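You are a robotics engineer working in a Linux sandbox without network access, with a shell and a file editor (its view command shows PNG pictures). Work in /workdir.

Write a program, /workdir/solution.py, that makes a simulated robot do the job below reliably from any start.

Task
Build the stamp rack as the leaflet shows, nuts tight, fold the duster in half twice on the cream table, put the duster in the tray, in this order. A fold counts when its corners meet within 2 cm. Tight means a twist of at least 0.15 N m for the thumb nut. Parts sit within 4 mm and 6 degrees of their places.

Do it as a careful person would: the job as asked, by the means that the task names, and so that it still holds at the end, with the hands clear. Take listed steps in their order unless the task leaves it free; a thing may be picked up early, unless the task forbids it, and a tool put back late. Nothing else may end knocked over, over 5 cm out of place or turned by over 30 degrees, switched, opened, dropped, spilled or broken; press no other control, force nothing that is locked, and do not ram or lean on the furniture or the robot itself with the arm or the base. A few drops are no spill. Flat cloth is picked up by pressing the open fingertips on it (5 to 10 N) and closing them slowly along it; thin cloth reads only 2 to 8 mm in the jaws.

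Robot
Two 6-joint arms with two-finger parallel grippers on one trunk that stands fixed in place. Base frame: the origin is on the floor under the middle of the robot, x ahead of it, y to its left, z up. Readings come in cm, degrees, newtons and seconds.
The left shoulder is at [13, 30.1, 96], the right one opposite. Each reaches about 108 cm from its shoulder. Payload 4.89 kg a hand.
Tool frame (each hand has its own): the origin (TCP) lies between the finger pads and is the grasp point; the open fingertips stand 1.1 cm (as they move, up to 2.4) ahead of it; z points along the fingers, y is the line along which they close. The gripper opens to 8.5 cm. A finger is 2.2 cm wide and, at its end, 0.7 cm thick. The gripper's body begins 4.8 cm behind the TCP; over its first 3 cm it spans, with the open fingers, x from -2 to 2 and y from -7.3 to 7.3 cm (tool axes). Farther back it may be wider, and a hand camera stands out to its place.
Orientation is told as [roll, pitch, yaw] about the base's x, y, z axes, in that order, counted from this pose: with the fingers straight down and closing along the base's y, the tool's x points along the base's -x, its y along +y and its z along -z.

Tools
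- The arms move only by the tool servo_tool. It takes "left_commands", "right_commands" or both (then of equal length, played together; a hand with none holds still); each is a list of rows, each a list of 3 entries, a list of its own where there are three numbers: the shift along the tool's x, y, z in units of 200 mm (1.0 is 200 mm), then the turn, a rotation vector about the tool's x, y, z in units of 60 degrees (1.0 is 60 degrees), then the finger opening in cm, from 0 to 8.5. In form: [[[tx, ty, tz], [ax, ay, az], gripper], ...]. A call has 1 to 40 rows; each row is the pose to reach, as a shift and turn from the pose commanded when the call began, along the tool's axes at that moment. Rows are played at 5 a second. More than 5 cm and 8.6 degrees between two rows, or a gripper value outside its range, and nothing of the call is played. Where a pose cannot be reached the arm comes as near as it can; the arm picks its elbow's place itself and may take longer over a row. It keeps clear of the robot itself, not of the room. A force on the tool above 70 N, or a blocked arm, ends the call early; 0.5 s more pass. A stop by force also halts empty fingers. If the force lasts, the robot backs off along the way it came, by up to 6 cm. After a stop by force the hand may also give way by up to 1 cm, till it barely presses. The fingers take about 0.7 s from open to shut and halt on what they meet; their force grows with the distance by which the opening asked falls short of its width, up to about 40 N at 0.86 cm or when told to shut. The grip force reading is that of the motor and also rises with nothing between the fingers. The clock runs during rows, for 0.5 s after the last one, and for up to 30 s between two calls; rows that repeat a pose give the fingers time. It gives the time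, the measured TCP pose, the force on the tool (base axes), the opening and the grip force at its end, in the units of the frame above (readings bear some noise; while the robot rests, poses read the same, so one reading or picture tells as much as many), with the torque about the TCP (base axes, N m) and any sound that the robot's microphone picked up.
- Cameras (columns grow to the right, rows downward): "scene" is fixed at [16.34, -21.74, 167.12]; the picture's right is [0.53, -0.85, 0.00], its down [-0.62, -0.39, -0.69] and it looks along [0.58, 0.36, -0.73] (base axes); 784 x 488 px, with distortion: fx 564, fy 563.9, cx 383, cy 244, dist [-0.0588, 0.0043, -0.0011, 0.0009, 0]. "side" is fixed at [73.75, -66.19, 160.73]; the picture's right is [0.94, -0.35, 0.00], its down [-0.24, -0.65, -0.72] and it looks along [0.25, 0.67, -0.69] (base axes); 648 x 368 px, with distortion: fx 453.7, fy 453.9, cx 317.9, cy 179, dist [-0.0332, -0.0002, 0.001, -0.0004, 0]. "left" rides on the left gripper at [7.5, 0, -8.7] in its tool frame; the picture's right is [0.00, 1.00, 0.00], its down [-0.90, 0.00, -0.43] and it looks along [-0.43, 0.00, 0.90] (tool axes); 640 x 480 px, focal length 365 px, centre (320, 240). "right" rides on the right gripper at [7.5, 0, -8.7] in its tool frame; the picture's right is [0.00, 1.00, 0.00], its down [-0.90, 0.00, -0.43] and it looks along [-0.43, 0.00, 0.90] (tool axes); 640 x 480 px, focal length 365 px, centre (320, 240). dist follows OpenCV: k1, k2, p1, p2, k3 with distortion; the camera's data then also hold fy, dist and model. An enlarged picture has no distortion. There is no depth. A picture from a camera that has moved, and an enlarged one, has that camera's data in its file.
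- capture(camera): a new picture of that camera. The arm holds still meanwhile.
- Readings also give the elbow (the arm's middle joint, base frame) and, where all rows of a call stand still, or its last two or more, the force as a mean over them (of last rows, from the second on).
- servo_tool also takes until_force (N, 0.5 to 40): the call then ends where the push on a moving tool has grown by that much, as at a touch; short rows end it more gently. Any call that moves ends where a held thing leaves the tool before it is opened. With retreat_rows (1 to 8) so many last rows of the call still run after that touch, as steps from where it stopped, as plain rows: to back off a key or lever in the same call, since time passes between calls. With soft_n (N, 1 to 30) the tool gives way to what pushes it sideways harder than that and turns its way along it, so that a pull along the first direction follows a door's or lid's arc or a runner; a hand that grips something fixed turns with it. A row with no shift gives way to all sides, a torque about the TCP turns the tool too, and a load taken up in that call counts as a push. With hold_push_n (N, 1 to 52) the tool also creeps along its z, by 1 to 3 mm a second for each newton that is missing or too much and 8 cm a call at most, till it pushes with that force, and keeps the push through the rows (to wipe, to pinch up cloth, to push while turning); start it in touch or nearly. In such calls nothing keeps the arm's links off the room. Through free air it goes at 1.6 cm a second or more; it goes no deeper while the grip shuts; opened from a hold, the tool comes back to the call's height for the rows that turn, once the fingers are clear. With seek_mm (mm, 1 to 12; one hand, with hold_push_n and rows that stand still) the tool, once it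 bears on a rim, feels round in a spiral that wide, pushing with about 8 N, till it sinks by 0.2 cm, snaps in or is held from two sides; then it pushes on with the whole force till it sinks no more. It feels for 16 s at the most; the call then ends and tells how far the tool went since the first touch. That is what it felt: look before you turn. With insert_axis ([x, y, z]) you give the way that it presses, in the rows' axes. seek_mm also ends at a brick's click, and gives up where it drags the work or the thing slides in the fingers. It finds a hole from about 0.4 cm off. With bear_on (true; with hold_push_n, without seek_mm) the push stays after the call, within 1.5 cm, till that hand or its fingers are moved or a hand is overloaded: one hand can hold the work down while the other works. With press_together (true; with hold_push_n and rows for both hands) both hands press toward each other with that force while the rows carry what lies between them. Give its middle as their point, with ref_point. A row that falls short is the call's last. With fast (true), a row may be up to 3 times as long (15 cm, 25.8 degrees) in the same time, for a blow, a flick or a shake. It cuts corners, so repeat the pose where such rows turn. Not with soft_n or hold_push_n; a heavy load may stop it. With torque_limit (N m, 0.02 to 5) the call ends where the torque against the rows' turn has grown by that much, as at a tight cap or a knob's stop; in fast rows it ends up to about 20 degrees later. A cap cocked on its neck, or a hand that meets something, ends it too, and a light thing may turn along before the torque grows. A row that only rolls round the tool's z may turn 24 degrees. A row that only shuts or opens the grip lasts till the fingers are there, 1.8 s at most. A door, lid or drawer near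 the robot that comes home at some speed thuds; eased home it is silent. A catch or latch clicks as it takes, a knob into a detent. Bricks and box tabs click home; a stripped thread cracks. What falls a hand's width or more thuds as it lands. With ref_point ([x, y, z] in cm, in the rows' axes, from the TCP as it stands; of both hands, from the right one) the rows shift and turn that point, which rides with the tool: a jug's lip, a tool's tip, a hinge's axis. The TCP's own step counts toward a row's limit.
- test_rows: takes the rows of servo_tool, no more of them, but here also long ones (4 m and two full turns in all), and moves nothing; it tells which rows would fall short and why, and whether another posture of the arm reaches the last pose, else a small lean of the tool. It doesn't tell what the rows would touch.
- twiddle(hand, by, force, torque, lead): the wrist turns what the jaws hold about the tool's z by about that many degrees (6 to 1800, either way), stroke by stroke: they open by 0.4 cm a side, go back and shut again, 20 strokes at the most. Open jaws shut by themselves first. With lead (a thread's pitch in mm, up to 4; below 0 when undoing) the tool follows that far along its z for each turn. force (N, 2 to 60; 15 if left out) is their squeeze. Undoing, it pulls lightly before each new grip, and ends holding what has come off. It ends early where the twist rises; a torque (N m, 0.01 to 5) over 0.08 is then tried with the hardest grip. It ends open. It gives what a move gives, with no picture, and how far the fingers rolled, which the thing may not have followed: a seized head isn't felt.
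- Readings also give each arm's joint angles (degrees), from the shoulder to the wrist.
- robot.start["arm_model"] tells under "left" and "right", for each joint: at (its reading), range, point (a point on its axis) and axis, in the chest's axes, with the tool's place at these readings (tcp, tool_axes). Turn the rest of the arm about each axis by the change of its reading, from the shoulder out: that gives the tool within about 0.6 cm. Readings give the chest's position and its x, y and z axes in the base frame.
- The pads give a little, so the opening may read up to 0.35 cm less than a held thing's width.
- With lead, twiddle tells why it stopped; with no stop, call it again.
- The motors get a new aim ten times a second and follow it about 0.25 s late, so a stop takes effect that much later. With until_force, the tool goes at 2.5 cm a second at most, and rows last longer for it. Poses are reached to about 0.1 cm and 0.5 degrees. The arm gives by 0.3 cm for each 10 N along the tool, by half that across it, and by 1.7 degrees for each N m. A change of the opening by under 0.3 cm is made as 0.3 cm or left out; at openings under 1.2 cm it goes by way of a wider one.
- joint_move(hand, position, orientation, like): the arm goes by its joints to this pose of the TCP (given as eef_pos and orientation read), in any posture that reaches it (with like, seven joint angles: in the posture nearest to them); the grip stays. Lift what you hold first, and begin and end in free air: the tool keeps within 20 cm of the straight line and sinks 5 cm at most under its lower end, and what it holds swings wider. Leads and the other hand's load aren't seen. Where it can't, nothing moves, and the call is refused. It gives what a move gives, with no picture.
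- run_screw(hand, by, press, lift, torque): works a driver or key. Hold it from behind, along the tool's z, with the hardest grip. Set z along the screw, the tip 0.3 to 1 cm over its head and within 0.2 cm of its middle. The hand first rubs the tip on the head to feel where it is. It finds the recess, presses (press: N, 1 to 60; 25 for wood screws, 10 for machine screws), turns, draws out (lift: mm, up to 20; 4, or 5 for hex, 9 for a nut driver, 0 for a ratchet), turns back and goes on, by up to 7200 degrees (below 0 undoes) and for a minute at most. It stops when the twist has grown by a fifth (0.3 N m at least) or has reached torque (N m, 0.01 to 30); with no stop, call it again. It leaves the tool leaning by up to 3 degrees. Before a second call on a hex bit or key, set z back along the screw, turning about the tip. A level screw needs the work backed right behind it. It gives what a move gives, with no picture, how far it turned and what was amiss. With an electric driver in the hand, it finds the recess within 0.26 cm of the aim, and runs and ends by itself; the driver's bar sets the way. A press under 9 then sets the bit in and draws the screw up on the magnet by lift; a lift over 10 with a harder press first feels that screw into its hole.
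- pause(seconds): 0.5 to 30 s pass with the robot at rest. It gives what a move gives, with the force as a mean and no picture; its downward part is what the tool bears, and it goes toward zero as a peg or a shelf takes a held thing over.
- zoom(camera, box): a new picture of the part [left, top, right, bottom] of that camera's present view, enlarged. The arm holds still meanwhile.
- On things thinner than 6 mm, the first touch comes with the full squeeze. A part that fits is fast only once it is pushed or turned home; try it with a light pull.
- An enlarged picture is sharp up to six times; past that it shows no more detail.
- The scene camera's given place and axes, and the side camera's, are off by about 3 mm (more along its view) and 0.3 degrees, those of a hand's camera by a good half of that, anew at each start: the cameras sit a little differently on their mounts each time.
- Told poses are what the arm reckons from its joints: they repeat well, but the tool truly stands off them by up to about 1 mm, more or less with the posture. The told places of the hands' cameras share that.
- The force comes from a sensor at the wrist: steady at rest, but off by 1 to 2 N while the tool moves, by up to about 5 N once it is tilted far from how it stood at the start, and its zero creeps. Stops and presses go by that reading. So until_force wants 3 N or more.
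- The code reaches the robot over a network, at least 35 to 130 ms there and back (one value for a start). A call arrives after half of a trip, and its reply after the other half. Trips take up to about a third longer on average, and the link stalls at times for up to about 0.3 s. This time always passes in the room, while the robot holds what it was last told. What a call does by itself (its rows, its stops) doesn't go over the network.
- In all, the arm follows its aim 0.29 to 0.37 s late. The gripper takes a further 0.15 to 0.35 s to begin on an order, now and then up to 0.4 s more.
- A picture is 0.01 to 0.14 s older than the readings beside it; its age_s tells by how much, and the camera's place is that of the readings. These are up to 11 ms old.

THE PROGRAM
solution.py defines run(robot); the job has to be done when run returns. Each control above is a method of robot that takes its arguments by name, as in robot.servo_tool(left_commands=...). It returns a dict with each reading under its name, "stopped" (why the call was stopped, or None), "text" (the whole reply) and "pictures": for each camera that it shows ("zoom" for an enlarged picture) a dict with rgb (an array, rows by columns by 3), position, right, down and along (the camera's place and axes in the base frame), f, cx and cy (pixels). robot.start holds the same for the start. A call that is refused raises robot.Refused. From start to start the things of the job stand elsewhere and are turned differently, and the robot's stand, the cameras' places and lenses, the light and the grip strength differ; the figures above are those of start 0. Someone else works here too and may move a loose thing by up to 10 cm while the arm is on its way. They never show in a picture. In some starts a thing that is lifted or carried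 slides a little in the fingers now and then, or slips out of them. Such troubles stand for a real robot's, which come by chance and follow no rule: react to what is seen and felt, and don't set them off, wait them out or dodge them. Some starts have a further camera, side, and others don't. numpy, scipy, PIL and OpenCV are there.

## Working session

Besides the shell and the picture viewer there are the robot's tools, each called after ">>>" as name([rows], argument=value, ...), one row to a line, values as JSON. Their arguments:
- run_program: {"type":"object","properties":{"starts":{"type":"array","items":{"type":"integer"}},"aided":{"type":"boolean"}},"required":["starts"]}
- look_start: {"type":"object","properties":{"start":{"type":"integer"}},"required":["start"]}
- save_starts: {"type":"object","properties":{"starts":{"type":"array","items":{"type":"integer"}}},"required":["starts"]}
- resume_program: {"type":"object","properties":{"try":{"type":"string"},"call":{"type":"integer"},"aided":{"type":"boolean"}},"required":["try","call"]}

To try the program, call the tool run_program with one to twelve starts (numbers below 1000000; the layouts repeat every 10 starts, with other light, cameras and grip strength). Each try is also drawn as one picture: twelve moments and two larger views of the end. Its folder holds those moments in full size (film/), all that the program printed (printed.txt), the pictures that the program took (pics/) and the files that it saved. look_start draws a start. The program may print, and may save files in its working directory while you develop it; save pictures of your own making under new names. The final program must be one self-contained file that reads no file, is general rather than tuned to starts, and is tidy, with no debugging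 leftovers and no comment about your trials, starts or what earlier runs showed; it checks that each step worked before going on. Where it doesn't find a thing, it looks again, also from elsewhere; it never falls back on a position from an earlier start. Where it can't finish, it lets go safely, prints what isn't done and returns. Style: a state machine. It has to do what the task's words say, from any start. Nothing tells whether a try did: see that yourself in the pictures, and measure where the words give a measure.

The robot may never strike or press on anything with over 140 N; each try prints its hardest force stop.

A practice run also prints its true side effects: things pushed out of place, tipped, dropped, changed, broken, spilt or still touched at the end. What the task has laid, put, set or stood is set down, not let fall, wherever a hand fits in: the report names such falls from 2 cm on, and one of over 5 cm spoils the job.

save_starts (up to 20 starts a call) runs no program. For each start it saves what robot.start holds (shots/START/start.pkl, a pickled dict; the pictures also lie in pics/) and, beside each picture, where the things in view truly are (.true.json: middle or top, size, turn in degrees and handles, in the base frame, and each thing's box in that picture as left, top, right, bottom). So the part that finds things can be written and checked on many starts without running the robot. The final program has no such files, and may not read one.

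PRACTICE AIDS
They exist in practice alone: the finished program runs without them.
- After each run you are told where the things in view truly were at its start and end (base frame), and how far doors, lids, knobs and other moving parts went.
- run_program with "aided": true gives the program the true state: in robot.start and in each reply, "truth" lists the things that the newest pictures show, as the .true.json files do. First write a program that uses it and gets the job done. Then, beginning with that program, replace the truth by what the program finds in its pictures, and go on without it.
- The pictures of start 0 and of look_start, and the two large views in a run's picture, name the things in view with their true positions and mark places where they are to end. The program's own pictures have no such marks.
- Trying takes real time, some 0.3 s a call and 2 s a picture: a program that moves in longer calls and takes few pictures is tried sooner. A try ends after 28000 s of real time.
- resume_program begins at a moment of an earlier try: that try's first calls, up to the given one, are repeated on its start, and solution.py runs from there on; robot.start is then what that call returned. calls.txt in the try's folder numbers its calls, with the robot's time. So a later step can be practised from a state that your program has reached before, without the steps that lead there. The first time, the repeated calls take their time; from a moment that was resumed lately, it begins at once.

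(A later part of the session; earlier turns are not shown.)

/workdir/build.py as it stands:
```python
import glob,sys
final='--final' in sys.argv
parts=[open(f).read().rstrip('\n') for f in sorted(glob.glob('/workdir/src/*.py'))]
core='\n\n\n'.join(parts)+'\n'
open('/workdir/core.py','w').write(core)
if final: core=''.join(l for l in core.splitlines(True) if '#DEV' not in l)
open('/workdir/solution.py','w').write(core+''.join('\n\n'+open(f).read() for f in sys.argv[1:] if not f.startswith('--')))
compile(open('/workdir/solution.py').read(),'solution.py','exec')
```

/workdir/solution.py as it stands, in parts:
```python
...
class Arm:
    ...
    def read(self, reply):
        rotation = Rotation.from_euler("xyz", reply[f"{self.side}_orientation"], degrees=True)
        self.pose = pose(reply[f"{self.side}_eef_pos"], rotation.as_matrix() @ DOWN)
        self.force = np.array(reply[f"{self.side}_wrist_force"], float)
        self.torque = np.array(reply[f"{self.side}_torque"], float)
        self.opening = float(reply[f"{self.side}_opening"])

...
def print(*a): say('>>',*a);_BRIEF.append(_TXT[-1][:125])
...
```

```bash
cd /workdir; sed -n 28,66p src/40_bench.py; cat src/50_plan.py
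```

```text
        contrast = norm(pick_pixels(view.image, pixels + band) - pick_pixels(view.image, pixels - band))
        marks = 0.2 + 0.8 * np.tanh(contrast / 0.2)
        for colour in set(edges.colours[rows]):
            columns = edges.colours[rows] == colour
            inside, outside = (pick_pixels(view.likeness(colour), (pixels + side * band)[:, columns])
                               for side in (-1, 1))
            marks[:, columns] *= inside * (1 - 0.4 * outside)
        shown = pick_pixels(view.clear, pixels) > 0
        total += (marks * shown).sum(1)
        count += shown.sum(1)
    return total / count


def hole_evidence(frame, views):
    """Above zero if the views show a nut's hole at the foot of this pose, below zero if at its top."""
    evidence = 0.0
    for view, (z, face) in itertools.product(views, ((0.0, -1), (1.4, 1))):
        core, ring = (apply(frame, np.c_[circle(radius), np.full(16, z)]) for radius in (0.15, 0.7))
        facing = face * unit(view.eye - core[0]) @ frame[:3, 2]
        if facing > 0.2 and view.shows(ring).all():
            core, ring = (np.median(pick_pixels(view.image, view.project(p))[:, 0]) for p in (core, ring))
            evidence -= face * facing * np.clip(0.78 - core / ring, -0.2, 0.2)
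    return evidence


class Bench:
    """What is known about the things on the table, and how to find them in pictures."""

    def __init__(self):
        self.board, self.base = Part("board", "oak"), Part("base", "walnut")
        self.parts = [self.board, self.base, Part("bar", "beech"), Part("post", "walnut"),
                      Part("post", "walnut"), Part("pad", "purple")]
        self.parts += [Part("stamp", colour) for colour in SLOT_Y]
        self.parts += [Part("knob", "black") for _ in SLOT_Y] + [Part("nut", "brass") for _ in range(2)]
        self.heaps = np.zeros((0, 3))
        self.fixtures = []
        self.thorough = False

    def known(self, *without):
# ---------------------------------------------------------------- grips and paths

# frame: the tool's pose in the part's frame as the fingers close; held: the same once they have squared the part.
Grasp = namedtuple("Grasp", "frame held width yaw slant cant cost levelling")
Plan = namedtuple("Plan", "part grasp opening target cost")

ACROSS, QUARTERS, ALL_ROUND = (90, -90), (0, 90, -90, 180), range(0, 360, 15)
# Where a part may be gripped: the point between the pads, the width there, how far the
# fingertips pass that point, and the hand's yaws. The first of each list is preferred.
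GRIPS = {
    "base": [((0, y, 1.9), 7.0, 0.9, ACROSS) for y in (0, -4, 4, -7, 7)],
    "pad": [((0, 0, 1.3), 4.6, 0.35, ACROSS), ((0, 0, 1.3), 7.2, 0.3, (0, 180)),
            ((0, -1.8, 1.3), 4.6, 0.35, ACROSS), ((0, 1.8, 1.3), 4.6, 0.35, ACROSS)],
    "post": [((0, 0, 8.0), 1.6, 2.0, QUARTERS), ((0, 0, 5.5), 1.6, 0.15, QUARTERS),
             ((0, 0, 8.0), 1.6, 0.15, QUARTERS), ((0, 0, 2.5), 1.6, 0.15, QUARTERS)],
    "bar": [((-0.2, y, 0.3), 4.0, depth, ACROSS) for depth in (0.8, 0.15) for y in (2.5, -2.5)],
    "nut": [((0, 0, 0.8), 2.45, depth, ALL_ROUND) for depth in (0.48, 0.25)],
    "stamp": [((0, 0, 4.93), 2.2, 0.68, ALL_ROUND), ((0, 0, 1.1), 3.2, 0.55, ALL_ROUND)],
    "knob": [((0, 0, 1.45), 2.6, depth, ALL_ROUND) for depth in (0.85, 0.35)],
}
# A round part that lies on its side may also be gripped end to end, over this length.
LENGTHS = {"nut": 1.4, "stamp": PEG_TOP, "knob": 2.2}
# The gap on each side between pad and part, and the room round the hand: from easy to tight.
LEEWAYS = ((1.1, 0.7), (0.7, 0.35), (0.4, 0.12))


@lru_cache(maxsize=None)
def grasps_of(kind):
    """All the tool poses, in the part's frame, that grip a kind of part."""
    grips = [(anchor, width, depth, [(yaw, turn(Z * yaw)) for yaw in yaws])
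             for anchor, width, depth, yaws in GRIPS[kind]]
    if kind in LENGTHS:
        grips.append((Z * LENGTHS[kind] / 2, LENGTHS[kind], 0.55,
                      [(yaw, turn(Z * yaw) @ turn(X * side)) for yaw in ACROSS for side in ACROSS]))
    grasps = []
    for rank, (anchor, width, depth, turns) in enumerate(grips):
        for (yaw, rotation), slant in itertools.product(turns, [*range(-180, 180, 10), -65, -55, -5, 5, 55, 65]):
            sides = (0.0,) if abs(slant) <= 20 else (0.0, -0.5, 0.5)
            cants = (0, -4, 4, -7, 7, -10, 10) if kind in ("base", "pad", "bar") else (0,)
            for side, cant in itertools.product(sides, cants):
                frame, held = (pose(anchor, rotation @ turn(Y * slant) @ turn(X * angle) @ DOWN)
                               @ pose((side, 0, depth - fingertip(width))) for angle in (cant, 0))
                cost = 4 * rank + 8 * abs(side) + 2 * abs(cant)
                grasps.append(Grasp(frame, held, width, yaw, slant, cant, cost, rotation.T))
    return grasps


class Space:
    """The obstacles on the table as points, for testing poses of the hand and its load."""

    def __init__(self, bench, *without):
        self.parts = bench.known(*without)
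        heaps = bench.heaps
        for part in filter(lambda part: part and part.round and part.pose is not None, without):
            heaps = heaps[norm(heaps - part.middle) > part.shape.radius + 3.5]
        clouds = [part.cloud for part in self.parts + bench.fixtures] + [heaps + Z * up for up in (-1.0, 0.5, 2.0)]
        self.points = np.concatenate(clouds)
        self.points = self.points[self.points[:, 2] > TABLE + 0.15]
        self.points = self.points[np.argsort(self.points[:, 2])]
        self.far = bench.limits[1][0]

    def hits(self, frame, boxes):
        """Whether any obstacle lies in one of the boxes, which are given in the frame."""
        low, high = boxes[:, 0], boxes[:, 1]
        lowest = frame[2, 3] + np.minimum(low * frame[2, :3], high * frame[2, :3]).sum(1).min()
        points = apply(inverse(frame), self.points[np.searchsorted(self.points[:, 2], lowest):])
        points = points[((points > low.min(0)) & (points < high.max(0))).all(1)][:, None]
        return ((points > low) & (points < high)).all(2).any()

    def admits_hand(self, arm, frame, opening, room, under=0.1):
        """Whether the hand fits at a pose, with some room round it and under its fingertips."""
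        boxes = hand_boxes(round(opening, 1)).copy()
        margins = np.tile([room, room, under], (len(boxes), 1))
        margins[4:] += 0.3
        margins[-1] += 0.5
        lows = frame[2, 3] + np.minimum(boxes[:, 0] * frame[2, :3], boxes[:, 1] * frame[2, :3]).sum(1)
        fars = frame[0, 3] + np.maximum(boxes[:, 0] * frame[0, :3], boxes[:, 1] * frame[0, :3]).sum(1)
        if (lows < TABLE + margins[:, 2]).any() or (fars > self.far + 0.25 * (lows - TABLE)).any():
            return False
        if self.hits(frame, boxes + np.stack([-margins, margins], 1)):
            return False
        if frame[2, 2] > -0.8:
            joints = arm.posture(frame).joints
            return joints[:, 2].min() > TABLE + 7 and all(
                segment_distance(self.points[::5], a, b).min() > 6.5 for a, b in zip(joints, joints[1:]))
        return True

    def admits_part(self, part, frame, room):
        """Whether a part's bounding box, grown by some room, is free at a pose."""
        hull = part.shape.hull
        return not self.hits(frame, np.array([[hull.min(0) - room, hull.max(0) + room]]))

    def covers(self, part):
        """Whether another loose part lies on the part or over it."""
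        back = inverse(part.pose)
        return any(part.shape.hides(apply(back, other.cloud), apply(back, part.middle - 999 * Z), -0.2).sum() > 3
                   for other in self.parts if other.kind not in ("board", "base") and not other.fitted
                   and norm(other.middle - part.middle) < other.shape.radius + part.shape.radius)


class Planner:
    """Chooses grips, places to put things down, and paths."""

    def __init__(self, bench, arm):
        self.bench, self.arm = bench, arm

    def strain(self, frame):
        """How awkward a pose of the hand is; None if the arm cannot take it."""
        posture = self.arm.posture(frame)
        if posture.spare < 0 or posture.joints[:, 1].max() > self.bench.limits[1][1] + 8:
            return None
        sideways = frame[:3, 2] @ heading(posture.pan + 90)
        lean, camera_low = angle_between(frame[:3, 2], -Z), max(-frame[2, 0], 0)
        return (abs(posture.roll) / 25 + max(1.5 - posture.spare, 0) * 3 + (lean / 20) ** 2
                + 25 * camera_low ** 2 + 12 * sideways ** 2 + 40 * abs(frame[2, 1]))

    def leeway(self, space, frame, width):
        """The index of the easiest of LEEWAYS with which the hand gets to a pose, or None."""
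        if not space.admits_hand(self.arm, frame, width + 0.5, 0.0):
            return None
        way = [frame] + [shifted(frame, by) for by in (-2 * frame[:3, 2], -5 * frame[:3, 2], 3 * Z)]
        for index, (gap, room) in enumerate(LEEWAYS):
            if all(space.admits_hand(self.arm, at, min(width + 2 * gap, WIDE), room) for at in way):
                return index
        return None

    def picks(self, part, grasps):
        """The grasps that the arm can take on a part as it lies, with their costs."""
        for grasp in grasps:
            frame = part.pose @ grasp.frame
            if frame[2, 2] < -0.38 and abs(frame[2, 1]) < 0.4 and (strain := self.strain(frame)) is not None:
                if not grasp.cant or not self.arm.reaches(part.pose @ grasp.held, 0.5):
                    yield grasp.cost + strain, grasp

    @staticmethod
    def clears_itself(part, grasp):
        """Whether the pads alone touch the part."""
        boxes = hand_boxes(round(grasp.width + 0.2, 1))
        points = apply(inverse(grasp.held), part.shape.cloud)[:, None]
        return not ((points > boxes[:, 0]) & (points < boxes[:, 1])).all(2).any()

    def best(self, part, options, targets_for, *without):
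        """The cheapest plan among (cost, grasp) options; targets_for gives a grasp's (cost, pose) targets."""
        space, best, tried = Space(self.bench, part, *without), None, 0
        if space.covers(part):
            return None
        for cost, grasp in sorted(options, key=lambda option: option[0]):
            if (best and cost >= best.cost) or tried >= (12 if best else 40):
                break
            tight = self.leeway(space, part.pose @ grasp.frame, grasp.width)
            if tight is None or not self.clears_itself(part, grasp):
                continue
            tried += 1
            strains = [(extra, self.strain(target @ grasp.held), target) for extra, target in targets_for(grasp)]
            targets = [(extra + strain, target) for extra, strain, target in strains if strain is not None]
            for extra, target in sorted(targets, key=lambda entry: entry[0])[:30]:
                total = cost + 5 * tight + extra
                if best and total >= best.cost:
                    break
                cramped = self.leeway(space, target @ grasp.held, grasp.width)
                if cramped is not None and not (best and total + 5 * cramped >= best.cost):
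                    opening = min(grasp.width + 2 * LEEWAYS[tight][0], WIDE)
                    best = Plan(part, grasp, opening, target, total + 5 * cramped)
        return best

    def mounting(self, part, target, *without):
        """A plan to take an upright part straight to a pose, or None."""
        if part.tilt > (3 if part.round else 25 if part is self.bench.base else 8):
            return None
        slant = {"nut": 0, "stamp": 5, "knob": 10}.get(part.kind, 20)
        grasps = [grasp for grasp in grasps_of(part.kind) if abs(grasp.slant) <= slant
                  and (grasp.cost == 0 or part.kind in ("pad", "bar", "base"))
                  and (grasp.cant == 0 or part.kind == "base")]
        options = [(cost + 0.3 * abs(grasp.slant), grasp) for cost, grasp in self.picks(part, grasps)]

        def targets_for(grasp):
            if part.kind in ("nut", "knob"):
                return [(0, target @ level((0, 0, 0), yaw - grasp.yaw)) for yaw in (0, 90, -90)]
            period = YAW_PERIODS.get(part.kind, 360)
            nearest = period * round(wrap(part.yaw - bearing(target[:3, 0])) / period)
            return [(15 * abs(k), target @ level((0, 0, 0), nearest + k * period)) for k in (0, -1, 1)]

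        return self.best(part, options, targets_for, *without)

    def free_spots(self, part):
        """Places on the bare table, in easy reach, with their costs."""
        grid = self.bench.grid(2.5).reshape(-1, 3)
        offset = grid - self.bench.board.middle
        grid = grid[(offset[:, 0] > -8) & (offset[:, 0] < 13) & (np.abs(offset[:, 1] + 6) < 28)]
        points = Space(self.bench, part).points[::4]
        room = KDTree(points[:, :2]).query(grid[:, :2])[0] - min(part.shape.radius, 4.5)
        costs = 0.08 * norm(grid - part.middle) + 1.5 * np.maximum(6 - room, 0) + 0.04 * (grid - part.middle)[:, 1]
        spots = []
        for k in np.argsort(costs):
            if room[k] > 1.5 and all(norm(grid[k] - spot) > 4 for _, spot in spots):
                spots.append((costs[k], grid[k]))
        return spots[:10]

    @staticmethod
    def resting(grasp, tilt):
        """The rotation at which a gripped part can be put down with a given tilt, or None."""
        for angle in (0, 90, -90, 180):
            rotation = turn(Y * angle) @ grasp.levelling
            if abs(rotation[2, 2] - math.cos(math.radians(tilt))) < 0.1 and rotation[2] @ grasp.held[:3, 2] < -0.38:
                return rotation
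        return None

    def layings(self, part, grasp, tilt, spots):
        """Poses in which a gripped part is put down on the table, with their costs."""
        frame = pose((0, 0, 0), self.resting(grasp, tilt))
        tips = apply(frame @ grasp.held, box_corners(*hand_boxes(grasp.width)[0]))[:, 2].min()
        height = max(-apply(frame, part.shape.hull)[:, 2].min(), 0.12 - tips)
        return [(cost, level(spot + Z * height, yaw) @ frame) for cost, spot in spots for yaw in range(0, 360, 30)]

    def has_room(self, space, part, frame):
        """Whether a part put down at a pose would be on the table and clear of the others."""
        on_table = apply(frame, part.shape.hull)[:, 0].min() > self.bench.limits[0][0] + 2
        return on_table and space.admits_part(part, frame, 0.7)

    def setting_aside(self, part, hold, width, rotations):
        """A pose on the table for a held part, with the first of the rotations that the hand can give it."""
        space, spots = Space(self.bench, part), self.free_spots(part)
        for rotation in rotations:
            frame = pose(-Z * (part.shape.hull @ rotation[2]).min(), rotation)
            targets = [(cost + abs(yaw) / 30, level(spot, yaw) @ frame)
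                       for cost, spot in spots for yaw in range(-180, 180, 30)]
            strains = [(cost, self.strain(target @ inverse(hold)), target) for cost, target in targets]
            targets = [(cost + strain, target) for cost, strain, target in strains if strain is not None]
            for _, target in sorted(targets, key=lambda entry: entry[0]):
                hand = shifted(target @ inverse(hold), 0.9 * Z)
                if self.has_room(space, part, target) and space.admits_hand(self.arm, hand, width + 1.4, 0.3):
                    return target
        return None

    def restaging(self, part, *without):
        """A plan to put a part down in the open: upright, or else as near to upright as can be."""
        picks, spots = list(self.picks(part, grasps_of(part.kind))), self.free_spots(part)
        space = Space(self.bench, part)
        for tilt in (0, 90, 180):
            if tilt > part.tilt + 45 or (tilt == 90 and part.kind == "bar"):
                continue
            rotations = [self.resting(grasp, tilt) for _, grasp in picks]
            options = [(cost + (angle_between(rotation @ grasp.held[:3, 2], -Z) / 20) ** 2, grasp)
                       for (cost, grasp), rotation in zip(picks, rotations) if rotation is not None]
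            plan = self.best(part, options, lambda grasp: [
                (cost, target) for cost, target in self.layings(part, grasp, tilt, spots)
                if part.shape.radius < 4.5 or self.has_room(space, part, target)], *without)
            if plan:
                return plan
        return None

    def next_move(self, part, target):
        """What to do first to get a part to a pose: mount it, or else restage it or a neighbour."""
        plan = self.mounting(part, target)
        if plan:
            return plan, True
        loose = [other for other in self.bench.known(part) if other.round and not other.fitted]
        gaps = {other: min(-part.shape.depth(apply(inverse(frame), other.cloud)).max() for frame in (part.pose, target))
                for other in loose}
        near = sorted((other for other in loose if gaps[other] < 6), key=gaps.get)
        plans = itertools.chain(
            (self.restaging(other) for other in near if self.mounting(part, target, other)),
            (self.restaging(other) for other in [part] if part is not self.bench.base),
            (self.restaging(other) for other in near if self.restaging(part, other)),
            (self.restaging(other) for other in near if gaps[other] < 2))
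        return next(filter(None, plans), None), False

    def route(self, goal, opening, load=None, hold=None):
        """Waypoints to a pose over what is in the way. A load is lifted no earlier and no higher than it must be."""
        arm, space = self.arm, Space(self.bench, load)
        far = norm((goal[:3, 3] - arm.aim[:3, 3])[:2]) > 8
        lowest = TABLE + 16.5 if far and load is None else min(arm.aim[2, 3], goal[2, 3])
        ladder = np.arange(lowest, max(lowest, TABLE + 27) + 1, 1.5)

        def raised(frame, height):
            return arm.drawn_in(shifted(frame, Z * max(height - frame[2, 3], 0)))

        def free(frame):
            if load is not None and not (apply(frame @ hold, load.shape.hull)[:, 2].min() > TABLE + 1
                                         and space.admits_part(load, frame @ hold, 1.2)):
                return False
            return space.admits_hand(arm, frame, opening, 1.2, 1.2)

        if load is not None and load.round and far:
            way = [pose(at_height(frame[:3, 3], lowest), frame[:3, :3]) for frame in [arm.aim] + arm.line([goal], 1.5)]
            needs = [next((height for height in ladder if free(raised(frame, height))), ladder[-1]) for frame in way]
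            needs = np.maximum(needs, [arm.aim[2, 3]] + [0] * (len(way) - 2) + [goal[2, 3]])
            needs = maximum_filter1d(needs, 3)
            needs = np.minimum(np.maximum.accumulate(needs), np.maximum.accumulate(needs[::-1])[::-1])
            bends = np.flatnonzero(np.diff(needs, 2)) + 1
            return [raised(way[k], needs[k]) for k in (0, *bends, -1)] + [goal]
        for height in ladder:
            first, last = raised(arm.aim, height), raised(goal, height)
            if all(free(frame) for frame in arm.line([last], 1.5, first)[:-1]):
                break
        return [first, last, goal]
```

```bash
cd /workdir; cat src/60_handling.py
```

```text
# ---------------------------------------------------------------- taking and carrying

# Where the hand goes to look over the table, from above the middle of the board.
NEAR_LOOKOUTS = ((-9, 11, 0), (6, 11, 0), (6, -13, 0), (-9, -13, 0))
FAR_LOOKOUTS = ((-6, -32, 0), (16, -32, 0), (22, -12, -2), (20, 10, -2))


class Handler:
    """Finds, takes, carries and puts down the kit's parts with one hand."""

    def __init__(self, rig, arm):
        self.rig, self.arm = rig, arm
        self.bench = Bench()
        self.planner = Planner(self.bench, arm)
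        self.load = self.grasp = self.hold = self.hold_bias = self.taken_from = None

    @property
    def load_pose(self):
        return self.arm.pose @ self.hold

    @property
    def slipping(self):
        """How the load may slide in the fingers: shifts along the tool's axes and turns about them."""
        return (0.2, 0.1, 1.0), (0, 10 if self.load.shape.radius > 2.5 else 1, 0)

    def travel(self, goal, opening=None):
        """Go to a pose over whatever is in the way."""
        arm, goal = self.arm, self.arm.drawn_in(goal)
        opening = arm.grip if opening is None else opening
        poses, start = [], arm.aim
        for corner in self.planner.route(goal, max(opening, arm.opening), self.load, self.hold):
            if not np.allclose(corner, start, atol=0.02):
                poses += arm.line([corner], 3.0 if self.load else 4.5, start) + [corner]
                start = corner
        track = [(arm.drawn_in(frame), opening if k else arm.grip) for k, frame in enumerate(poses)]
        try:
            self.rig.follow({arm: track or [(goal, opening)]})
        finally:
            self.check_hold()
        if not self.load and abs(arm.opening - opening) > 0.35:
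            self.rig.set_grip(arm, opening)

    def check_hold(self):
        if self.load and self.arm.opening < self.grasp.width - 0.45:
            part, self.load = self.load, None
            part.pose = None
            raise Slipped(f"the {part.name} slipped out of the fingers")

    def rise(self, by):
        self.rig.move(self.arm, [self.arm.drawn_in(shifted(self.arm.aim, Z * by))], step=1.5)

    def survey(self, attempt=0):
        """Look over the work area, from other places at each attempt, and find the loose parts."""
        bench, views = self.bench, []
        if bench.board.pose is None:
            self.travel(hand_pose((68, self.arm.shoulder[1] + (14, 0, 28)[attempt % 3], TABLE + 30)), WIDE)
            views.append(self.rig.look(self.arm))
            if not bench.search(bench.board, views):
                raise Setback("the kit's board is not in sight")
        middle = at_height(bench.board.middle, TABLE + 25) + (5 * heading(130 * attempt) if attempt else 0)
        bench.thorough = attempt > 1
        for lookouts in (NEAR_LOOKOUTS, FAR_LOOKOUTS):
            for offset in lookouts:
                self.travel(hand_pose(middle + offset), WIDE)
                views.append(self.rig.look(self.arm))
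            bench.update(views)
            if len(bench.known()) == len(bench.parts):
                break
        self.show("survey", views)  #DEV

    def inspect(self, part, afresh=False):
        """Find how exactly a part lies, from two near viewpoints."""
        middle, views = part.middle, []
        axis = part.pose[:3, 2]
        across = unit(at_height(axis, 0)) if part.kind == "nut" and abs(axis[2]) < 0.5 else Y
        for side in (1, -1):
            eye = at_height(middle, TABLE + 20) + 8 * side * across
            eye[0] = min(eye[0], middle[0] + 6) - 0.5 * part.shape.radius
            self.travel(hand_pose(eye), WIDE)
            views.append(self.rig.look_at(self.arm, [middle], part.shape.radius + 2.5))
        if afresh:
            part.pose = None
        if not self.bench.search(part, views, middle):
            part.pose = None
            raise Setback(f"the {part.name} is no longer where it was")
        if part.round and abs(part.pose[2, 2]) < 0.99:
            across = unit(cross(Z, part.pose[:3, 2]))
            part.pose[:3, :2] = np.c_[cross(across, part.pose[:3, 2]), across]
        self.show("inspect", views, part)  #DEV

    def find_label(self, part):
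        """Turn an upright stamp's frame so that its lettering faces the frame's front."""
        angles = np.arange(360)
        outward = np.array([heading(angle) for angle in angles])
        ink, best = np.zeros(len(angles)), np.zeros(len(angles))
        for yaw in (0, 115, -115):
            self.travel(hand_pose(at_height(part.middle, TABLE + 17) - 6 * heading(yaw), yaw), WIDE)
            view = self.rig.look_at(self.arm, part.cloud)
            self.confirm(part, view)
            band = part.pose[:3, 3] + 1.62 * outward[:, None] + np.arange(0.35, 1.6, 0.028)[:, None] * Z
            facing = (unit(view.eye - band[:, 20]) * outward).sum(1) * view.shows(band[:, 20])
            facing[hidden_by(self.bench.known(part), band[:, 20], view.eye)] = 0
            better = facing > np.maximum(best, 0.17)
            ink[better], best[better] = lettering(view, band)[better], facing[better]
            lettered = ink > 0.12
            if lettered.sum() > 20:
                mean = bearing(outward[lettered].sum(0))
                spread = wrap(angles[lettered] - mean)
                spread = spread[np.abs(spread) < 55]
                middle = mean + (spread.min(initial=0) + spread.max(initial=0)) / 2
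                part.pose = level(part.pose[:3, 3], middle + 180)
                if (best[np.abs(wrap(angles - middle)) < 50] > 0).all():
                    break
        self.show("label", [view], part, "".join("#" if i > 0.12 else "." if b else " " for i, b in zip(ink[::4], best[::4])))  #DEV

    def confirm(self, part, view):
        """Refine a part's pose from one view; it is a setback if the part is not there."""
        fit = self.bench.refine(part, part.pose, [view], (0.7,) + FINE)
        self.note("confirm", part, f"{fit.score:.2f}/{fit.seen}", fit.pose[:3, 3] - part.pose[:3, 3])  #DEV
        if fit.score < 0.33 or norm(apply(fit.pose, part.shape.middle) - part.middle) > 0.9:
            self.show("gone", [view], part)  #DEV
            part.pose = None
            raise Setback(f"the {part.name} is no longer where it was")
        part.pose = fit.pose

    def seize(self, plan):
        """Look at a part once more from close by, and grip it."""
        arm, part, grasp = self.arm, plan.part, plan.grasp
        self.note("take", part, f"yaw {grasp.yaw} slant {grasp.slant} w {grasp.width} op {plan.opening:.1f} cost {plan.cost:.0f}", plan.target[:3, 3])  #DEV
        self.travel(part.pose @ grasp.frame @ pose(-Z * (7.5 if part.kind == "post" else 5.0)), plan.opening)
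        view = self.rig.look_at(arm, part.cloud)
        self.confirm(part, view)
        self.show("hover", [view], part)  #DEV
        goal = part.pose @ grasp.frame
        near = arm.drawn_in(goal @ pose(-Z * (5.8 if part.kind == "post" else 2.5)))
        self.rig.move(arm, [near], step=1.5, rest=1)
        self.rig.settle(arm, near, tolerance=0.08, tries=2)
        self.rig.glide(arm, [shifted(arm.aim, goal[:3, 3] - near[:3, 3])], step=0.5, until_force=7)
        if norm(arm.position - goal[:3, 3]) > 0.3:
            raise Setback(f"the fingers met something on their way to the {part.name}")
        self.rig.set_grip(arm, 0)
        self.note("grip", part, arm.opening, arm.position - goal[:3, 3], arm.force)  #DEV
        if abs(arm.opening - grasp.width) > 0.35:
            self.rig.set_grip(arm, plan.opening)
            raise Setback(f"the fingers did not get the {part.name} squarely")
        error = apply(inverse(arm.pose), goal[:3, 3]) * (1, 0, 1)
        self.load, self.grasp, self.hold = part, grasp, shifted(inverse(grasp.held), error)
        self.taken_from = part.pose
        self.learn_hold()

    def take(self, plan):
        self.seize(plan)
        self.rise(3.0)
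        self.check_hold()

    def fit_hold(self, view, shifts, turns, spans=(0.8,) + FINE, swung=0.0):
        """The load's pose in the tool frame, fitted to a view with shifts and turns along the tool's axes."""
        axes, pads = view.tool[:3, :3].T, Z * (fingertip(self.grasp.width) - 0.7)
        ways = freedom(axes * np.array(shifts)[:, None], axes * np.array(turns)[:, None])
        guess = view.tool @ pose(pads, turn(Y * swung)) @ pose(-pads) @ self.hold
        fit = fit_shape(self.load.shape, guess, [view], ways, spans, self.bench.known(self.load),
                        apply(inverse(self.hold), pads))
        return fit._replace(pose=inverse(view.tool) @ fit.pose)

    def look_at_load(self):
        return self.rig.look_at(self.arm, apply(self.load_pose, self.load.shape.hull))

    def learn_hold(self):
        """Measure how the load sits in the fingers while it still rests where it was."""
        view, canted = self.look_at_load(), self.grasp.cant != 0
        fit = self.fit_hold(view, (0.3, 0.3, 0.5 * canted), (0, 3 * canted, 0), FINE[2 * self.load.round:])
        self.note("hold", self.load, f"{fit.score:.2f}/{fit.seen}", fit.pose[:3, 3] - self.hold[:3, 3])  #DEV
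        if fit.score > 0.3:
            self.hold = fit.pose
        self.load.pose = self.load_pose; self.show("taken", [view], self.load)  #DEV
        fit = self.fit_hold(view, *self.slipping, FINE)
        self.hold_bias = inverse(fit.pose) @ self.hold if self.moved_in_hand(fit.pose) < 0.5 else np.eye(4)

    def moved_in_hand(self, hold):
        hull = self.load.shape.hull
        return norm(apply(hold, hull) - apply(self.hold, hull)).max()

    def watch_hold(self):
        """Measure whether the load has slid in the fingers; it is a setback if it has swung far."""
        view = self.look_at_load()
        fit = self.fit_hold(view, *self.slipping)
        if fit.score < 0.45 or self.moved_in_hand(fit.pose) > 0.6:
            view = self.rig.look_at(self.arm, [self.arm.position], 2 * self.load.shape.radius)
            angles = np.arange(-6, 7) * self.slipping[1][1]
            fit = max((self.fit_hold(view, *self.slipping, COARSE, angle) for angle in angles),
                      key=lambda fit: fit.score - 0.01 * self.moved_in_hand(fit.pose))
        hold = fit.pose @ self.hold_bias
        self.note("watch", self.load, f"{fit.score:.2f}/{fit.seen}", hold[:3, 3] - self.hold[:3, 3], turn_vector(hold[:3, :3] @ self.hold[:3, :3].T))  #DEV
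        if fit.score > 0.25 and self.moved_in_hand(hold) > (0.35 if self.load.kind == "post" else 0.15):
            self.hold = hold
        self.load.pose = self.load_pose; self.show("held", [view], self.load)  #DEV
        swung = norm(turn_vector((self.grasp.held @ self.hold)[:3, :3]))
        if fit.score <= 0.25 or swung > (4 if self.load.kind == "nut" else 10):
            raise Setback(f"the {self.load.name} has swung in the fingers")

    def hand_for(self, frame):
        """The tool pose that brings the load to a pose."""
        return frame @ inverse(self.hold)

    def lower(self, by, force, step=0.15):
        """Go straight down until something pushes back. Returns whether it did."""
        stopped = self.rig.glide(self.arm, [shifted(self.arm.aim, -Z * by)], step=step, until_force=force)
        self.check_hold()
        return bool(stopped)

    def release(self, gap=0.7, back=4.5):
        """Let go of the load and draw the hand back from it."""
        arm, part = self.arm, self.load
        part.pose, self.load = self.load_pose, None
        self.rig.set_grip(arm, min(self.grasp.width + 2 * gap, WIDE))
        away = unit(Z - arm.aim[:3, 2]) * back
        self.rig.move(arm, [arm.drawn_in(shifted(arm.aim, share * away)) for share in (0.4, 1)], step=1.5)

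    def put_down(self, target):
        """Carry the load to a pose on the table and set it down there."""
        self.travel(shifted(self.hand_for(target), 2.5 * Z))
        self.lower(3.2, 4, step=0.25)
        self.release(back=7.0 if self.load.kind == "post" else 4.5)

    def put_aside(self):
        """Set the load down at some free place, as nearly the way up that it was found as the hand allows."""
        part = self.load
        part.pose = self.load_pose
        righting = swing(part.pose[:3, :3] @ self.taken_from[2, :3], Z)
        rotations = [turn(righting * share) @ part.pose[:3, :3] for share in (1, 0.75, 0.5, 0)]
        target = self.planner.setting_aside(part, self.hold, self.grasp.width, rotations)
        self.put_down(self.taken_from if target is None else target)
        part.pose = None

    def restage(self, plan):
        """Move a part into the open, standing it up on the way."""
        self.take(plan)
        self.put_down(plan.target)
        self.inspect(plan.part, afresh=True)

    def fetch(self, parts, target):
        """Take one of the parts with a grip that can bring it to the target pose."""
        parts = [part for part in parts if part.pose is not None]
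        if not parts:
            raise Setback("the next part is not in sight")
        plans = [(self.planner.mounting(part, target), part) for part in parts]
        part = min(plans, key=lambda entry: entry[0].cost if entry[0] else 999 + entry[1].tilt)[1]
        if part.round or part.tilt > 2:
            self.inspect(part)
        for _ in range(5):
            if part.kind == "stamp" and part.tilt < 3:
                self.find_label(part)
            plan, direct = self.planner.next_move(part, target)
            if plan and plan.part is not part:
                self.inspect(plan.part)
                plan, direct = self.planner.next_move(part, target)
            if plan is None:
                break
            if direct:
                self.take(plan)
                return plan
            self.restage(plan)
        raise Setback(f"the hand cannot get at the {part.name}")

    def note(self, *a): pass  #DEV
    def show(self, *a): pass  #DEV
```

```bash
cd /workdir; cat src/70_rack.py
```

```text
# ---------------------------------------------------------------- building the rack

Place = namedtuple("Place", "kind colour frame entry drop", defaults=[0.0])

BAR_UNDER = SOCKET_FLOOR + POST_TOP
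BAR_TOP = BAR_UNDER + BAR_THICK
# The leaflet's steps in order: each part's place on the base, how far above it the part first
# engages, and how far above it the fingers may have to let go.
PLACES = [
    Place("pad", "purple", pose((0, 0, RECESS_FLOOR)), BASE_TOP - RECESS_FLOOR, 0.15),
    *(Place("post", "walnut", pose((0, y, SOCKET_FLOOR)), BASE_TOP - SOCKET_FLOOR) for y in (-SOCKET_Y, SOCKET_Y)),
    Place("bar", "beech", pose((0, 0, BAR_UNDER)), STUD_TOP - POST_TOP),
    *(Place("nut", "brass", pose((0, y, BAR_TOP)), STUD_TOP - POST_TOP - BAR_THICK) for y in (-SOCKET_Y, SOCKET_Y)),
    *(Place("stamp", colour, pose((0, y, BAR_TOP - COLLAR_UNDER)), 1.1, 0.7) for colour, y in SLOT_Y.items()),
    *(Place("knob", "black", pose((0, y, BAR_TOP + COLLAR_TOP - COLLAR_UNDER)), PEG_TOP - COLLAR_TOP)
      for y in SLOT_Y.values()),
]
PECKS = [np.zeros(3)] + [radius * heading(angle) for radius, angles in (
    (0.17, (0, 180, 60, 240, 120, 300)), (0.32, (0, 180, 36, 216, 144, 324, 72, 252, 108, 288))) for angle in angles]
LOW_CORNERS = ((-1, 1), (-1, -1), (-1, 1))
ROLL_LIMIT = 155
THREAD_PITCH = 0.1
TIGHT = 0.3


class Builder(Handler):
    """Puts the kit's parts in their places, one at a time."""

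    def __init__(self, rig, arm):
        super().__init__(rig, arm)
        self.filled = {}
        self.home = self.unfinished = None

    def target(self, place):
        return self.bench.base.pose @ place.frame

    @property
    def open_places(self):
        return [index for index in range(len(PLACES)) if index not in self.filled]

    def candidates(self, place):
        return [part for part in self.bench.parts
                if (part.kind, part.colour) == (place.kind, place.colour) and not part.fitted]

    def seen_at(self, part, frame, views, ways=SLIDING):
        """The part's fit near a pose if the views show its outline and its colour there, else None."""
        others = self.bench.known(part)
        fit = fit_shape(part.shape, frame, views, ways, FINE, others)
        points = apply(fit.pose, part.shape.core[part.shape.core[:, 2] < (2.1 if part.kind == "stamp" else 99)])
        shades = np.concatenate([view.colour_at(part.colour, points)[
            view.shows(points) & ~hidden_by(others, points, view.eye)] for view in views])
        self.note("seen", part, f"{fit.score:.2f}/{fit.seen} colour {shades.sum():.0f}/{len(shades)}", fit.pose[:3, 3] - frame[:3, 3])  #DEV
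        return fit if fit.score > (0.2 if shades.sum() > 0.15 * len(shades) else 0.45) else None

    def follow_rack(self, views):
        """Move what has been built to where the views show it, by its bar or else by its base."""
        bench, base = self.bench, self.bench.base
        anchor = next((part for part in self.filled.values() if part.kind == "bar"), base)
        fit = fit_shape(anchor.shape, anchor.pose, views, SLIDING, COARSE[1:], bench.known(anchor))
        change, before = fit.pose @ inverse(anchor.pose), base.pose
        if fit.score < SURE:
            if not bench.search(base, views):
                raise Setback("the rack is not in sight")
            change, base.pose = base.pose @ inverse(before), before
        for part in [base, *self.filled.values()]:
            part.pose = change @ part.pose

    def review(self, attempt=0):
        """Look at the rack: follow it if it has shifted, and note which parts are in their places."""
        views = []
        for y in (3.5, -3.5):
            self.travel(hand_pose(apply(self.bench.base.pose, (-8 - attempt, y, 23 + 2 * attempt))), WIDE)
            views.append(self.rig.look(self.arm))
        self.follow_rack(views)
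        for index, part in list(self.filled.items()):
            if not self.seen_at(part, part.pose, views):
                part.pose, part.fitted = None, False
                del self.filled[index]
        self.unfinished = None
        for place in [PLACES[index] for index in self.open_places[:1]]:
            part = min(self.candidates(place), key=lambda part: part.pose is not None)
            heights = (0, place.entry / 2, place.entry) if place.kind in ("nut", "knob") else (0,)
            fits = [self.seen_at(part, shifted(self.target(place), Z * up), views, UPRIGHT) for up in heights]
            if any(fits):
                part.pose, self.unfinished = max(filter(None, fits), key=lambda fit: fit.score).pose, part
        self.show("review", views)  #DEV

    def nearest_fitted(self, kind, target):
        return min((part for part in self.filled.values() if part.kind == kind),
                   key=lambda part: norm(part.pose[:2, 3] - target[:2, 3]))

    def spare_at(self, base_pose):
        """How much of the arm's length is left at the farther nut, were the base at this pose."""
        return min(self.arm.posture(hand_pose(apply(base_pose, (0, y, BAR_TOP + 3.5)))).spare
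                   for y in (-SOCKET_Y, SOCKET_Y))

    def site(self):
        """Where to build: where the base is, or a little nearer if the far nut would be out of reach there."""
        base = self.bench.base
        if self.spare_at(base.pose) > 0.7 and base.tilt < 3:
            return base.pose
        if self.home is None or norm(self.home[:3, 3] - base.pose[:3, 3]) > 5:
            self.home = level(at_height(base.pose[:3, 3], TABLE), base.yaw)
        space = Space(self.bench, *(part for part in self.bench.parts if part.round or part is base))
        outward, options = self.arm.outward(base.middle), [(self.spare_at(self.home), self.home)]
        for distance, aside, yaw in itertools.product(np.arange(0.6, 4.3, 0.6), range(-60, 61, 20), range(-8, 9, 4)):
            site = shifted(self.home @ level((0, 0, 0), yaw), -distance * heading(outward + aside))
            if space.admits_part(base, site, 0.8):
                options.append((min(self.spare_at(site), 2.2) - 0.1 * distance - 0.02 * abs(yaw), site))
        return max(options, key=lambda option: option[0])[1]

    def prepare_site(self):
        """Move away the small parts that the rack would hem in, and bring the base within reach."""
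        base, site = self.bench.base, self.site()
        for part in self.bench.known():
            on_table = self.bench.floor(part.middle, base, part) == TABLE
            if part.round and on_table and base.shape.depth(apply(inverse(site), part.cloud)).max() > -2.8:
                self.inspect(part)
                plan = self.planner.restaging(part)
                if plan:
                    self.restage(plan)
        if norm(apply(site, base.shape.hull) - apply(base.pose, base.shape.hull)).max() > 0.5:
            self.fetch([base], site)
            self.put_down(site)
            base.pose = level(at_height(base.pose[:3, 3], TABLE), base.yaw)
            self.inspect(base)

    def sight(self, part, point, radius, ways=freedom([X, Y])):
        """Refine a standing part's pose from an enlarged view round one of its points. Returns the shift."""
        view = self.rig.look_at(self.arm, [apply(part.pose, point)], radius)
        if self.load:
            self.load.pose = self.load_pose
        fit = fit_shape(part.shape, part.pose, [view], ways, (0.6,) + FINE, self.bench.known(part), point)
        shift = apply(fit.pose, point) - apply(part.pose, point)
        self.note("sight", part, f"{fit.score:.2f}/{fit.seen}", shift)  #DEV
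        if fit.score < 0.25 or norm(shift) > 1.0:
            self.show("lost", [view], part)  #DEV
            raise Setback(f"the {part.name} is not where it should be")
        part.pose = fit.pose
        self.show("sight", [view], part)  #DEV
        return shift

    def height_over(self, target):
        return self.load_pose[2, 3] - target[2, 3]

    def hold_at(self, frame, point=(0.0, 0.0, 0.0), tries=4):
        """Bring the load to a pose, with one of its points right on its place."""
        goal = self.hand_for(frame)
        if not self.arm.reaches(goal, -0.4):
            raise Setback(f"the arm cannot bring the {self.load.name} to its place in this grip")
        self.rig.move(self.arm, [goal], step=1.0, rest=1)
        self.rig.settle(self.arm, goal, apply(self.hold, point), tries=tries)
        self.check_hold()

    def peck(self, target, entry, depth, force):
        """Lower the load onto a stud or peg, trying round about until it sinks by the given depth."""
        for offset in PECKS:
            self.hold_at(shifted(target, offset + Z * (entry + 0.4)))
            self.lower(entry + 0.7 + 0.05 * force, force)
            self.note("peck", self.load, offset, f"{self.height_over(target):.2f}/{entry:.2f}", self.load_pose[:2, 3] - target[:2, 3])  #DEV
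            if self.height_over(target) < entry - depth:
                return
            self.rise(0.4)
        raise Setback(f"the {self.load.name} does not go on")

    def corner_first(self, target, entry):
        """Put a block into its hollow: one corner dips in and finds the hollow's corner, the rest follows."""
        half = self.load.shape.hull.max(0)[:2]
        for attempt, corner in enumerate(LOW_CORNERS):
            pivot, out = np.array([*(half * corner), 0]), np.array([*corner, 0]) * (0.2 + 0.08 * attempt)
            tilt = np.degrees([-corner[1] * 0.085 / half[1], corner[0] * 0.085 / half[0], 0])

            def at(shift, height, share):
                return target @ pose(pivot + shift + Z * height, turn(tilt * share)) @ pose(-pivot)

            self.hold_at(at(-out, entry + 0.5, 1), pivot, tries=2)
            self.lower(1.3, 3.5)
            rim = apply(inverse(target) @ self.load_pose, pivot)[2]
            self.rig.glide(self.arm, [self.hand_for(at(0.9 * out, rim - 0.12, 1))], step=0.09)
            way = [at(0.9 * out, rim - 0.25, 0.5), at(0.8 * out, rim - 0.3, 0), at(0.8 * out, -0.6, 0)]
            self.rig.glide(self.arm, [self.hand_for(frame) for frame in way], step=0.18, until_force=9)
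            self.check_hold()
            self.note("corner", self.load, f"rim {rim - entry:.2f} h {self.height_over(target):.2f}", self.arm.force, angle_between(self.load_pose[:3, 2], Z))  #DEV
            if self.height_over(target) < entry - 0.25:
                self.rig.glide(self.arm, [self.hand_for(pose(self.load_pose[:3, 3], target[:3, :3]))], step=0.2)
                self.lower(self.height_over(target) + 0.7, 8)
                if self.height_over(target) < 0.3:
                    return
            self.rise(entry + 0.8 - self.height_over(target))
        raise Setback(f"the {self.load.name} does not go into the base")

    def fit_pad(self, place, target):
        base = self.bench.base
        relative = inverse(base.pose) @ target
        self.sight(base, Z * BASE_TOP, 9.0, SLIDING)
        self.corner_first(base.pose @ relative, place.entry)

    def fit_post(self, place, target):
        shift = self.sight(self.bench.base, at_height(place.frame[:3, 3], BASE_TOP), 4.0)
        self.corner_first(shifted(target, shift), place.entry)

    def fit_bar(self, place, target):
        studs, hand = [], self.arm.aim
        for y in (-SOCKET_Y, SOCKET_Y):
            post = self.nearest_fitted("post", target @ pose(Y * y))
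            beside = apply(post.pose, Z * STUD_TOP) - 4.0 * hand[:3, 0] - 4.5 * target[:3, 0]
            self.travel(pose(at_height(beside, hand[2, 3]), hand[:3, :3]))
            self.sight(post, Z * POST_TOP, 2.2)
            studs.append(apply(post.pose, Z * STUD_TOP))
        self.note("studs", self.load, norm(studs[1] - studs[0]))  #DEV
        target = level(at_height(np.mean(studs, 0), target[2, 3]), bearing(studs[1] - studs[0]) - 90)
        self.travel(shifted(self.hand_for(target), Z * (place.entry + 1.6)))
        self.watch_hold()
        self.peck(target, place.entry, 0.9, 4.5)
        self.lower(self.height_over(target) + 0.6, 7)

    def fit_nut(self, place, target):
        bar, hole = self.nearest_fitted("bar", target), at_height(place.frame[:3, 3], BAR_THICK)
        self.sight(bar, hole, 2.8)
        target = pose(at_height(apply(bar.pose, hole), target[2, 3]), target[:3, :3])
        self.hold_at(shifted(target, 0.7 * self.arm.aim[:3, 1] + Z * (place.entry + 0.5)), tries=0)
        if not self.lower(1.5, 4):
            raise Setback("the nut did not meet the stud")
        stud = self.height_over(target)
        self.rise(0.4)
        self.peck(target, stud, 0.14, 4)
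        turned = self.screw_down()
        if turned < 0.4 * 360 * place.entry / THREAD_PITCH:
            self.unscrew(turned + 200)
            raise Setback("the nut binds before it is down")

    def regrip_nut(self, roll, lead_in=1):
        """Let go of the nut, turn the wrist to an angle and grip the nut again."""
        angle = self.arm.posture(self.arm.pose).roll - roll
        self.rig.roll(self.arm, angle, self.grasp.width + 1.0, lead_in=lead_in, end_grip=0)
        self.check_hold()

    def screw_down(self):
        """Turn the nut stroke by stroke until it bears on the bar, then tighten it. Returns the angle turned."""
        arm, turned = self.arm, 0.0
        for _ in range(14):
            roll = arm.posture(arm.pose).roll
            stroke = roll + ROLL_LIMIT
            stopped = self.rig.roll(arm, stroke, 0, THREAD_PITCH * stroke / 360, torque_limit=0.1)
            self.check_hold()
            turned += roll - arm.posture(arm.pose).roll
            self.note("stroke", self.load, round(turned), arm.position, arm.force, arm.torque[2], bool(stopped))  #DEV
            if not stopped:
                self.regrip_nut(ROLL_LIMIT)
                continue
            if arm.posture(arm.pose).roll < 60 - ROLL_LIMIT:
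                self.regrip_nut(0, lead_in=3)
            stopped = self.rig.roll(arm, 49, 0, step=1.4, lead_in=5, hold_push_n=12, torque_limit=TIGHT)
            self.check_hold()
            self.note("tight", self.load, round(turned), arm.position, arm.force, arm.torque[2], str(stopped)[:70])  #DEV
            if stopped and "torque" in stopped:
                return turned
        raise Setback("the nut does not take the thread")

    def unscrew(self, angle):
        stroke = 2 * ROLL_LIMIT
        for _ in range(math.ceil(angle / stroke)):
            self.regrip_nut(-ROLL_LIMIT, lead_in=3)
            self.rig.roll(self.arm, -stroke, 0, -THREAD_PITCH * stroke / 360)

    def fit_stamp(self, place, target):
        bar = self.nearest_fitted("bar", target)
        self.sight(bar, at_height(place.frame[:3, 3], BAR_THICK), 4.0)
        target = pose(at_height(apply(bar.pose, place.frame[:3, 3]), target[2, 3]), target[:3, :3])
        front = -self.bench.base.pose[:3, 0]
        self.hold_at(shifted(target, 4.2 * front + Z * place.entry), Z * COLLAR_UNDER, tries=3)
        self.rig.glide(self.arm, [shifted(self.arm.aim, -4.2 * front)], step=0.4, until_force=4)
        self.check_hold()
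        self.note("slid", self.load, self.load_pose[:3, 3] - target[:3, 3], self.arm.force)  #DEV
        if norm((self.load_pose[:3, 3] - target[:3, 3])[:2]) > 0.35:
            raise Setback(f"the {self.load.name} does not go into its slot")
        self.lower(place.entry + 0.2, 3.5)

    def fit_knob(self, place, target):
        stamp = self.nearest_fitted("stamp", target)
        self.sight(stamp, Z * COLLAR_TOP, 1.8)
        target = pose(at_height(apply(stamp.pose, Z * PEG_TOP), target[2, 3]), target[:3, :3])
        self.peck(target, place.entry, 0.4, 9)
        self.lower(1.5, 24, step=0.12)
        self.note("press", self.load, self.height_over(target), self.arm.force, "snap" in self.rig.heard)  #DEV
        self.rig.glide(self.arm, [self.arm.pose], step=0.3)

    def press_knob(self, knob):
        """Push a knob that is on its peg home with the shut fingertips."""
        top = apply(knob.pose, 2 * knob.shape.middle)
        self.travel(hand_pose(top + Z * (fingertip(0) + 1.5)), 0)
        self.lower(4.0, 30, step=0.2)
        self.rise(4.0)

    def bring(self, place):
        """Fetch a part, put it in its place and let go. Returns the part."""
        plan = self.fetch(self.candidates(place), shifted(self.target(place), Z * place.drop))
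        part, target, front = plan.part, shifted(plan.target, -Z * place.drop), -self.bench.base.pose[:3, 0]
        waiting = 5.5 * front + Z * (place.entry + 2.0) if place.kind == "stamp" else Z * (place.entry + 4.0)
        self.travel(shifted(self.hand_for(target), waiting))
        self.watch_hold()
        getattr(self, f"fit_{place.kind}")(place, target)
        self.release(gap=0.5, back=7.0 if place.kind == "post" else 5.0)
        part.pose = pose(at_height(part.pose[:3, 3], target[2, 3]), target[:3, :3])
        return part

    def fit(self, index):
        """Fill one of PLACES, or finish the part that was left there, and check that the part sits there."""
        place, part = PLACES[index], self.unfinished
        self.unfinished, self.rig.heard = None, ""
        if part is None:
            part = self.bring(place)
        elif part.kind == "nut":
            plan = self.planner.mounting(part, part.pose, self.nearest_fitted("post", part.pose))
            if plan is None:
                raise Setback("the hand cannot get at the nut on its stud")
            self.seize(plan)
            self.screw_down()
            self.release(gap=0.5, back=5.0)
        if part.kind == "knob" and "snap" not in self.rig.heard:
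            self.press_knob(part)
            self.rig.set_grip(self.arm, 4.0)
        view = self.rig.look_at(self.arm, part.cloud)
        fit = self.seen_at(part, part.pose, [view])
        self.show("fitted", [view], part)  #DEV
        part.pose = fit and fit.pose
        if not fit:
            raise Setback(f"the {part.name} does not show in its place")
        part.fitted = self.bench.base.fitted = True
        self.filled[index] = part
```

```bash
cd /workdir; python3 build.py --final; wc solution.py; awk 'length>120{print FILENAME": "FNR": "length}' solution.py; python3 -m pyflakes solution.py 2>&1 | head; python3 - <<'E'
import ast,re,collections
s=open('/workdir/solution.py').read();t=ast.parse(s)
names=set()
for n in ast.walk(t):
    if isinstance(n,(ast.FunctionDef,ast.ClassDef)): names.add(n.name)
    if isinstance(n,ast.Name) and isinstance(n.ctx,ast.Store): names.add(n.id)
    if isinstance(n,ast.Attribute) and isinstance(n.ctx,ast.Store): names.add(n.attr)
    if isinstance(n,ast.arg): names.add(n.arg)
    if isinstance(n,ast.alias): names.add(n.asname or n.name)
loads=collections.Counter()
for n in ast.walk(t):
    if isinstance(n,ast.Name) and isinstance(n.ctx,ast.Load): loads[n.id]+=1
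    if isinstance(n,ast.Attribute) and isinstance(n.ctx,ast.Load): loads[n.attr]+=1
print(sorted(n for n in names if not loads[n]))
E
grep -n -B1 -A2 '^$' solution.py | head -0; python3 - <<'E'
import re
s=open('/workdir/solution.py').read()
print([s[:m.start()].count('\n') for m in re.finditer(r'\n{4,}',s)])
E
cat ed.py
```

```text
  2846  16964 141201 solution.py
solution.py: 586: 121
solution.py: 1027: 127
solution.py: 2283: 122
solution.py: 2319: 122
solution.py: 2377: 123
solution.py: 2548: 122
solution.py: 2554: 123
solution.py: 2606: 122
solution.py: 2643: 121
python3.13: No module named pyflakes
['TRAY_FLOOR', '_', 'fit_bar', 'fit_knob', 'fit_nut', 'fit_pad', 'fit_post', 'fit_stamp', 'torque']
[1632, 2390, 2653, 2839]
def sub(f,a,b,n=1):
    f=f if '/' in f or f.endswith('.py') else __import__('glob').glob(f'/workdir/src/{f}*')[0]
    s=open(f).read();assert a in s,(f,a);assert n!=1 or s.count(a)==1,('many',a);open(f,'w').write(s.replace(a,b))
def subdef(f,start,end,new):
    f=__import__('glob').glob(f'/workdir/src/{f}*')[0]
    s=open(f).read();i=s.index(start);j=s.index(end,i+1) if end else len(s);open(f,'w').write(s[:i]+new+s[j:])
```

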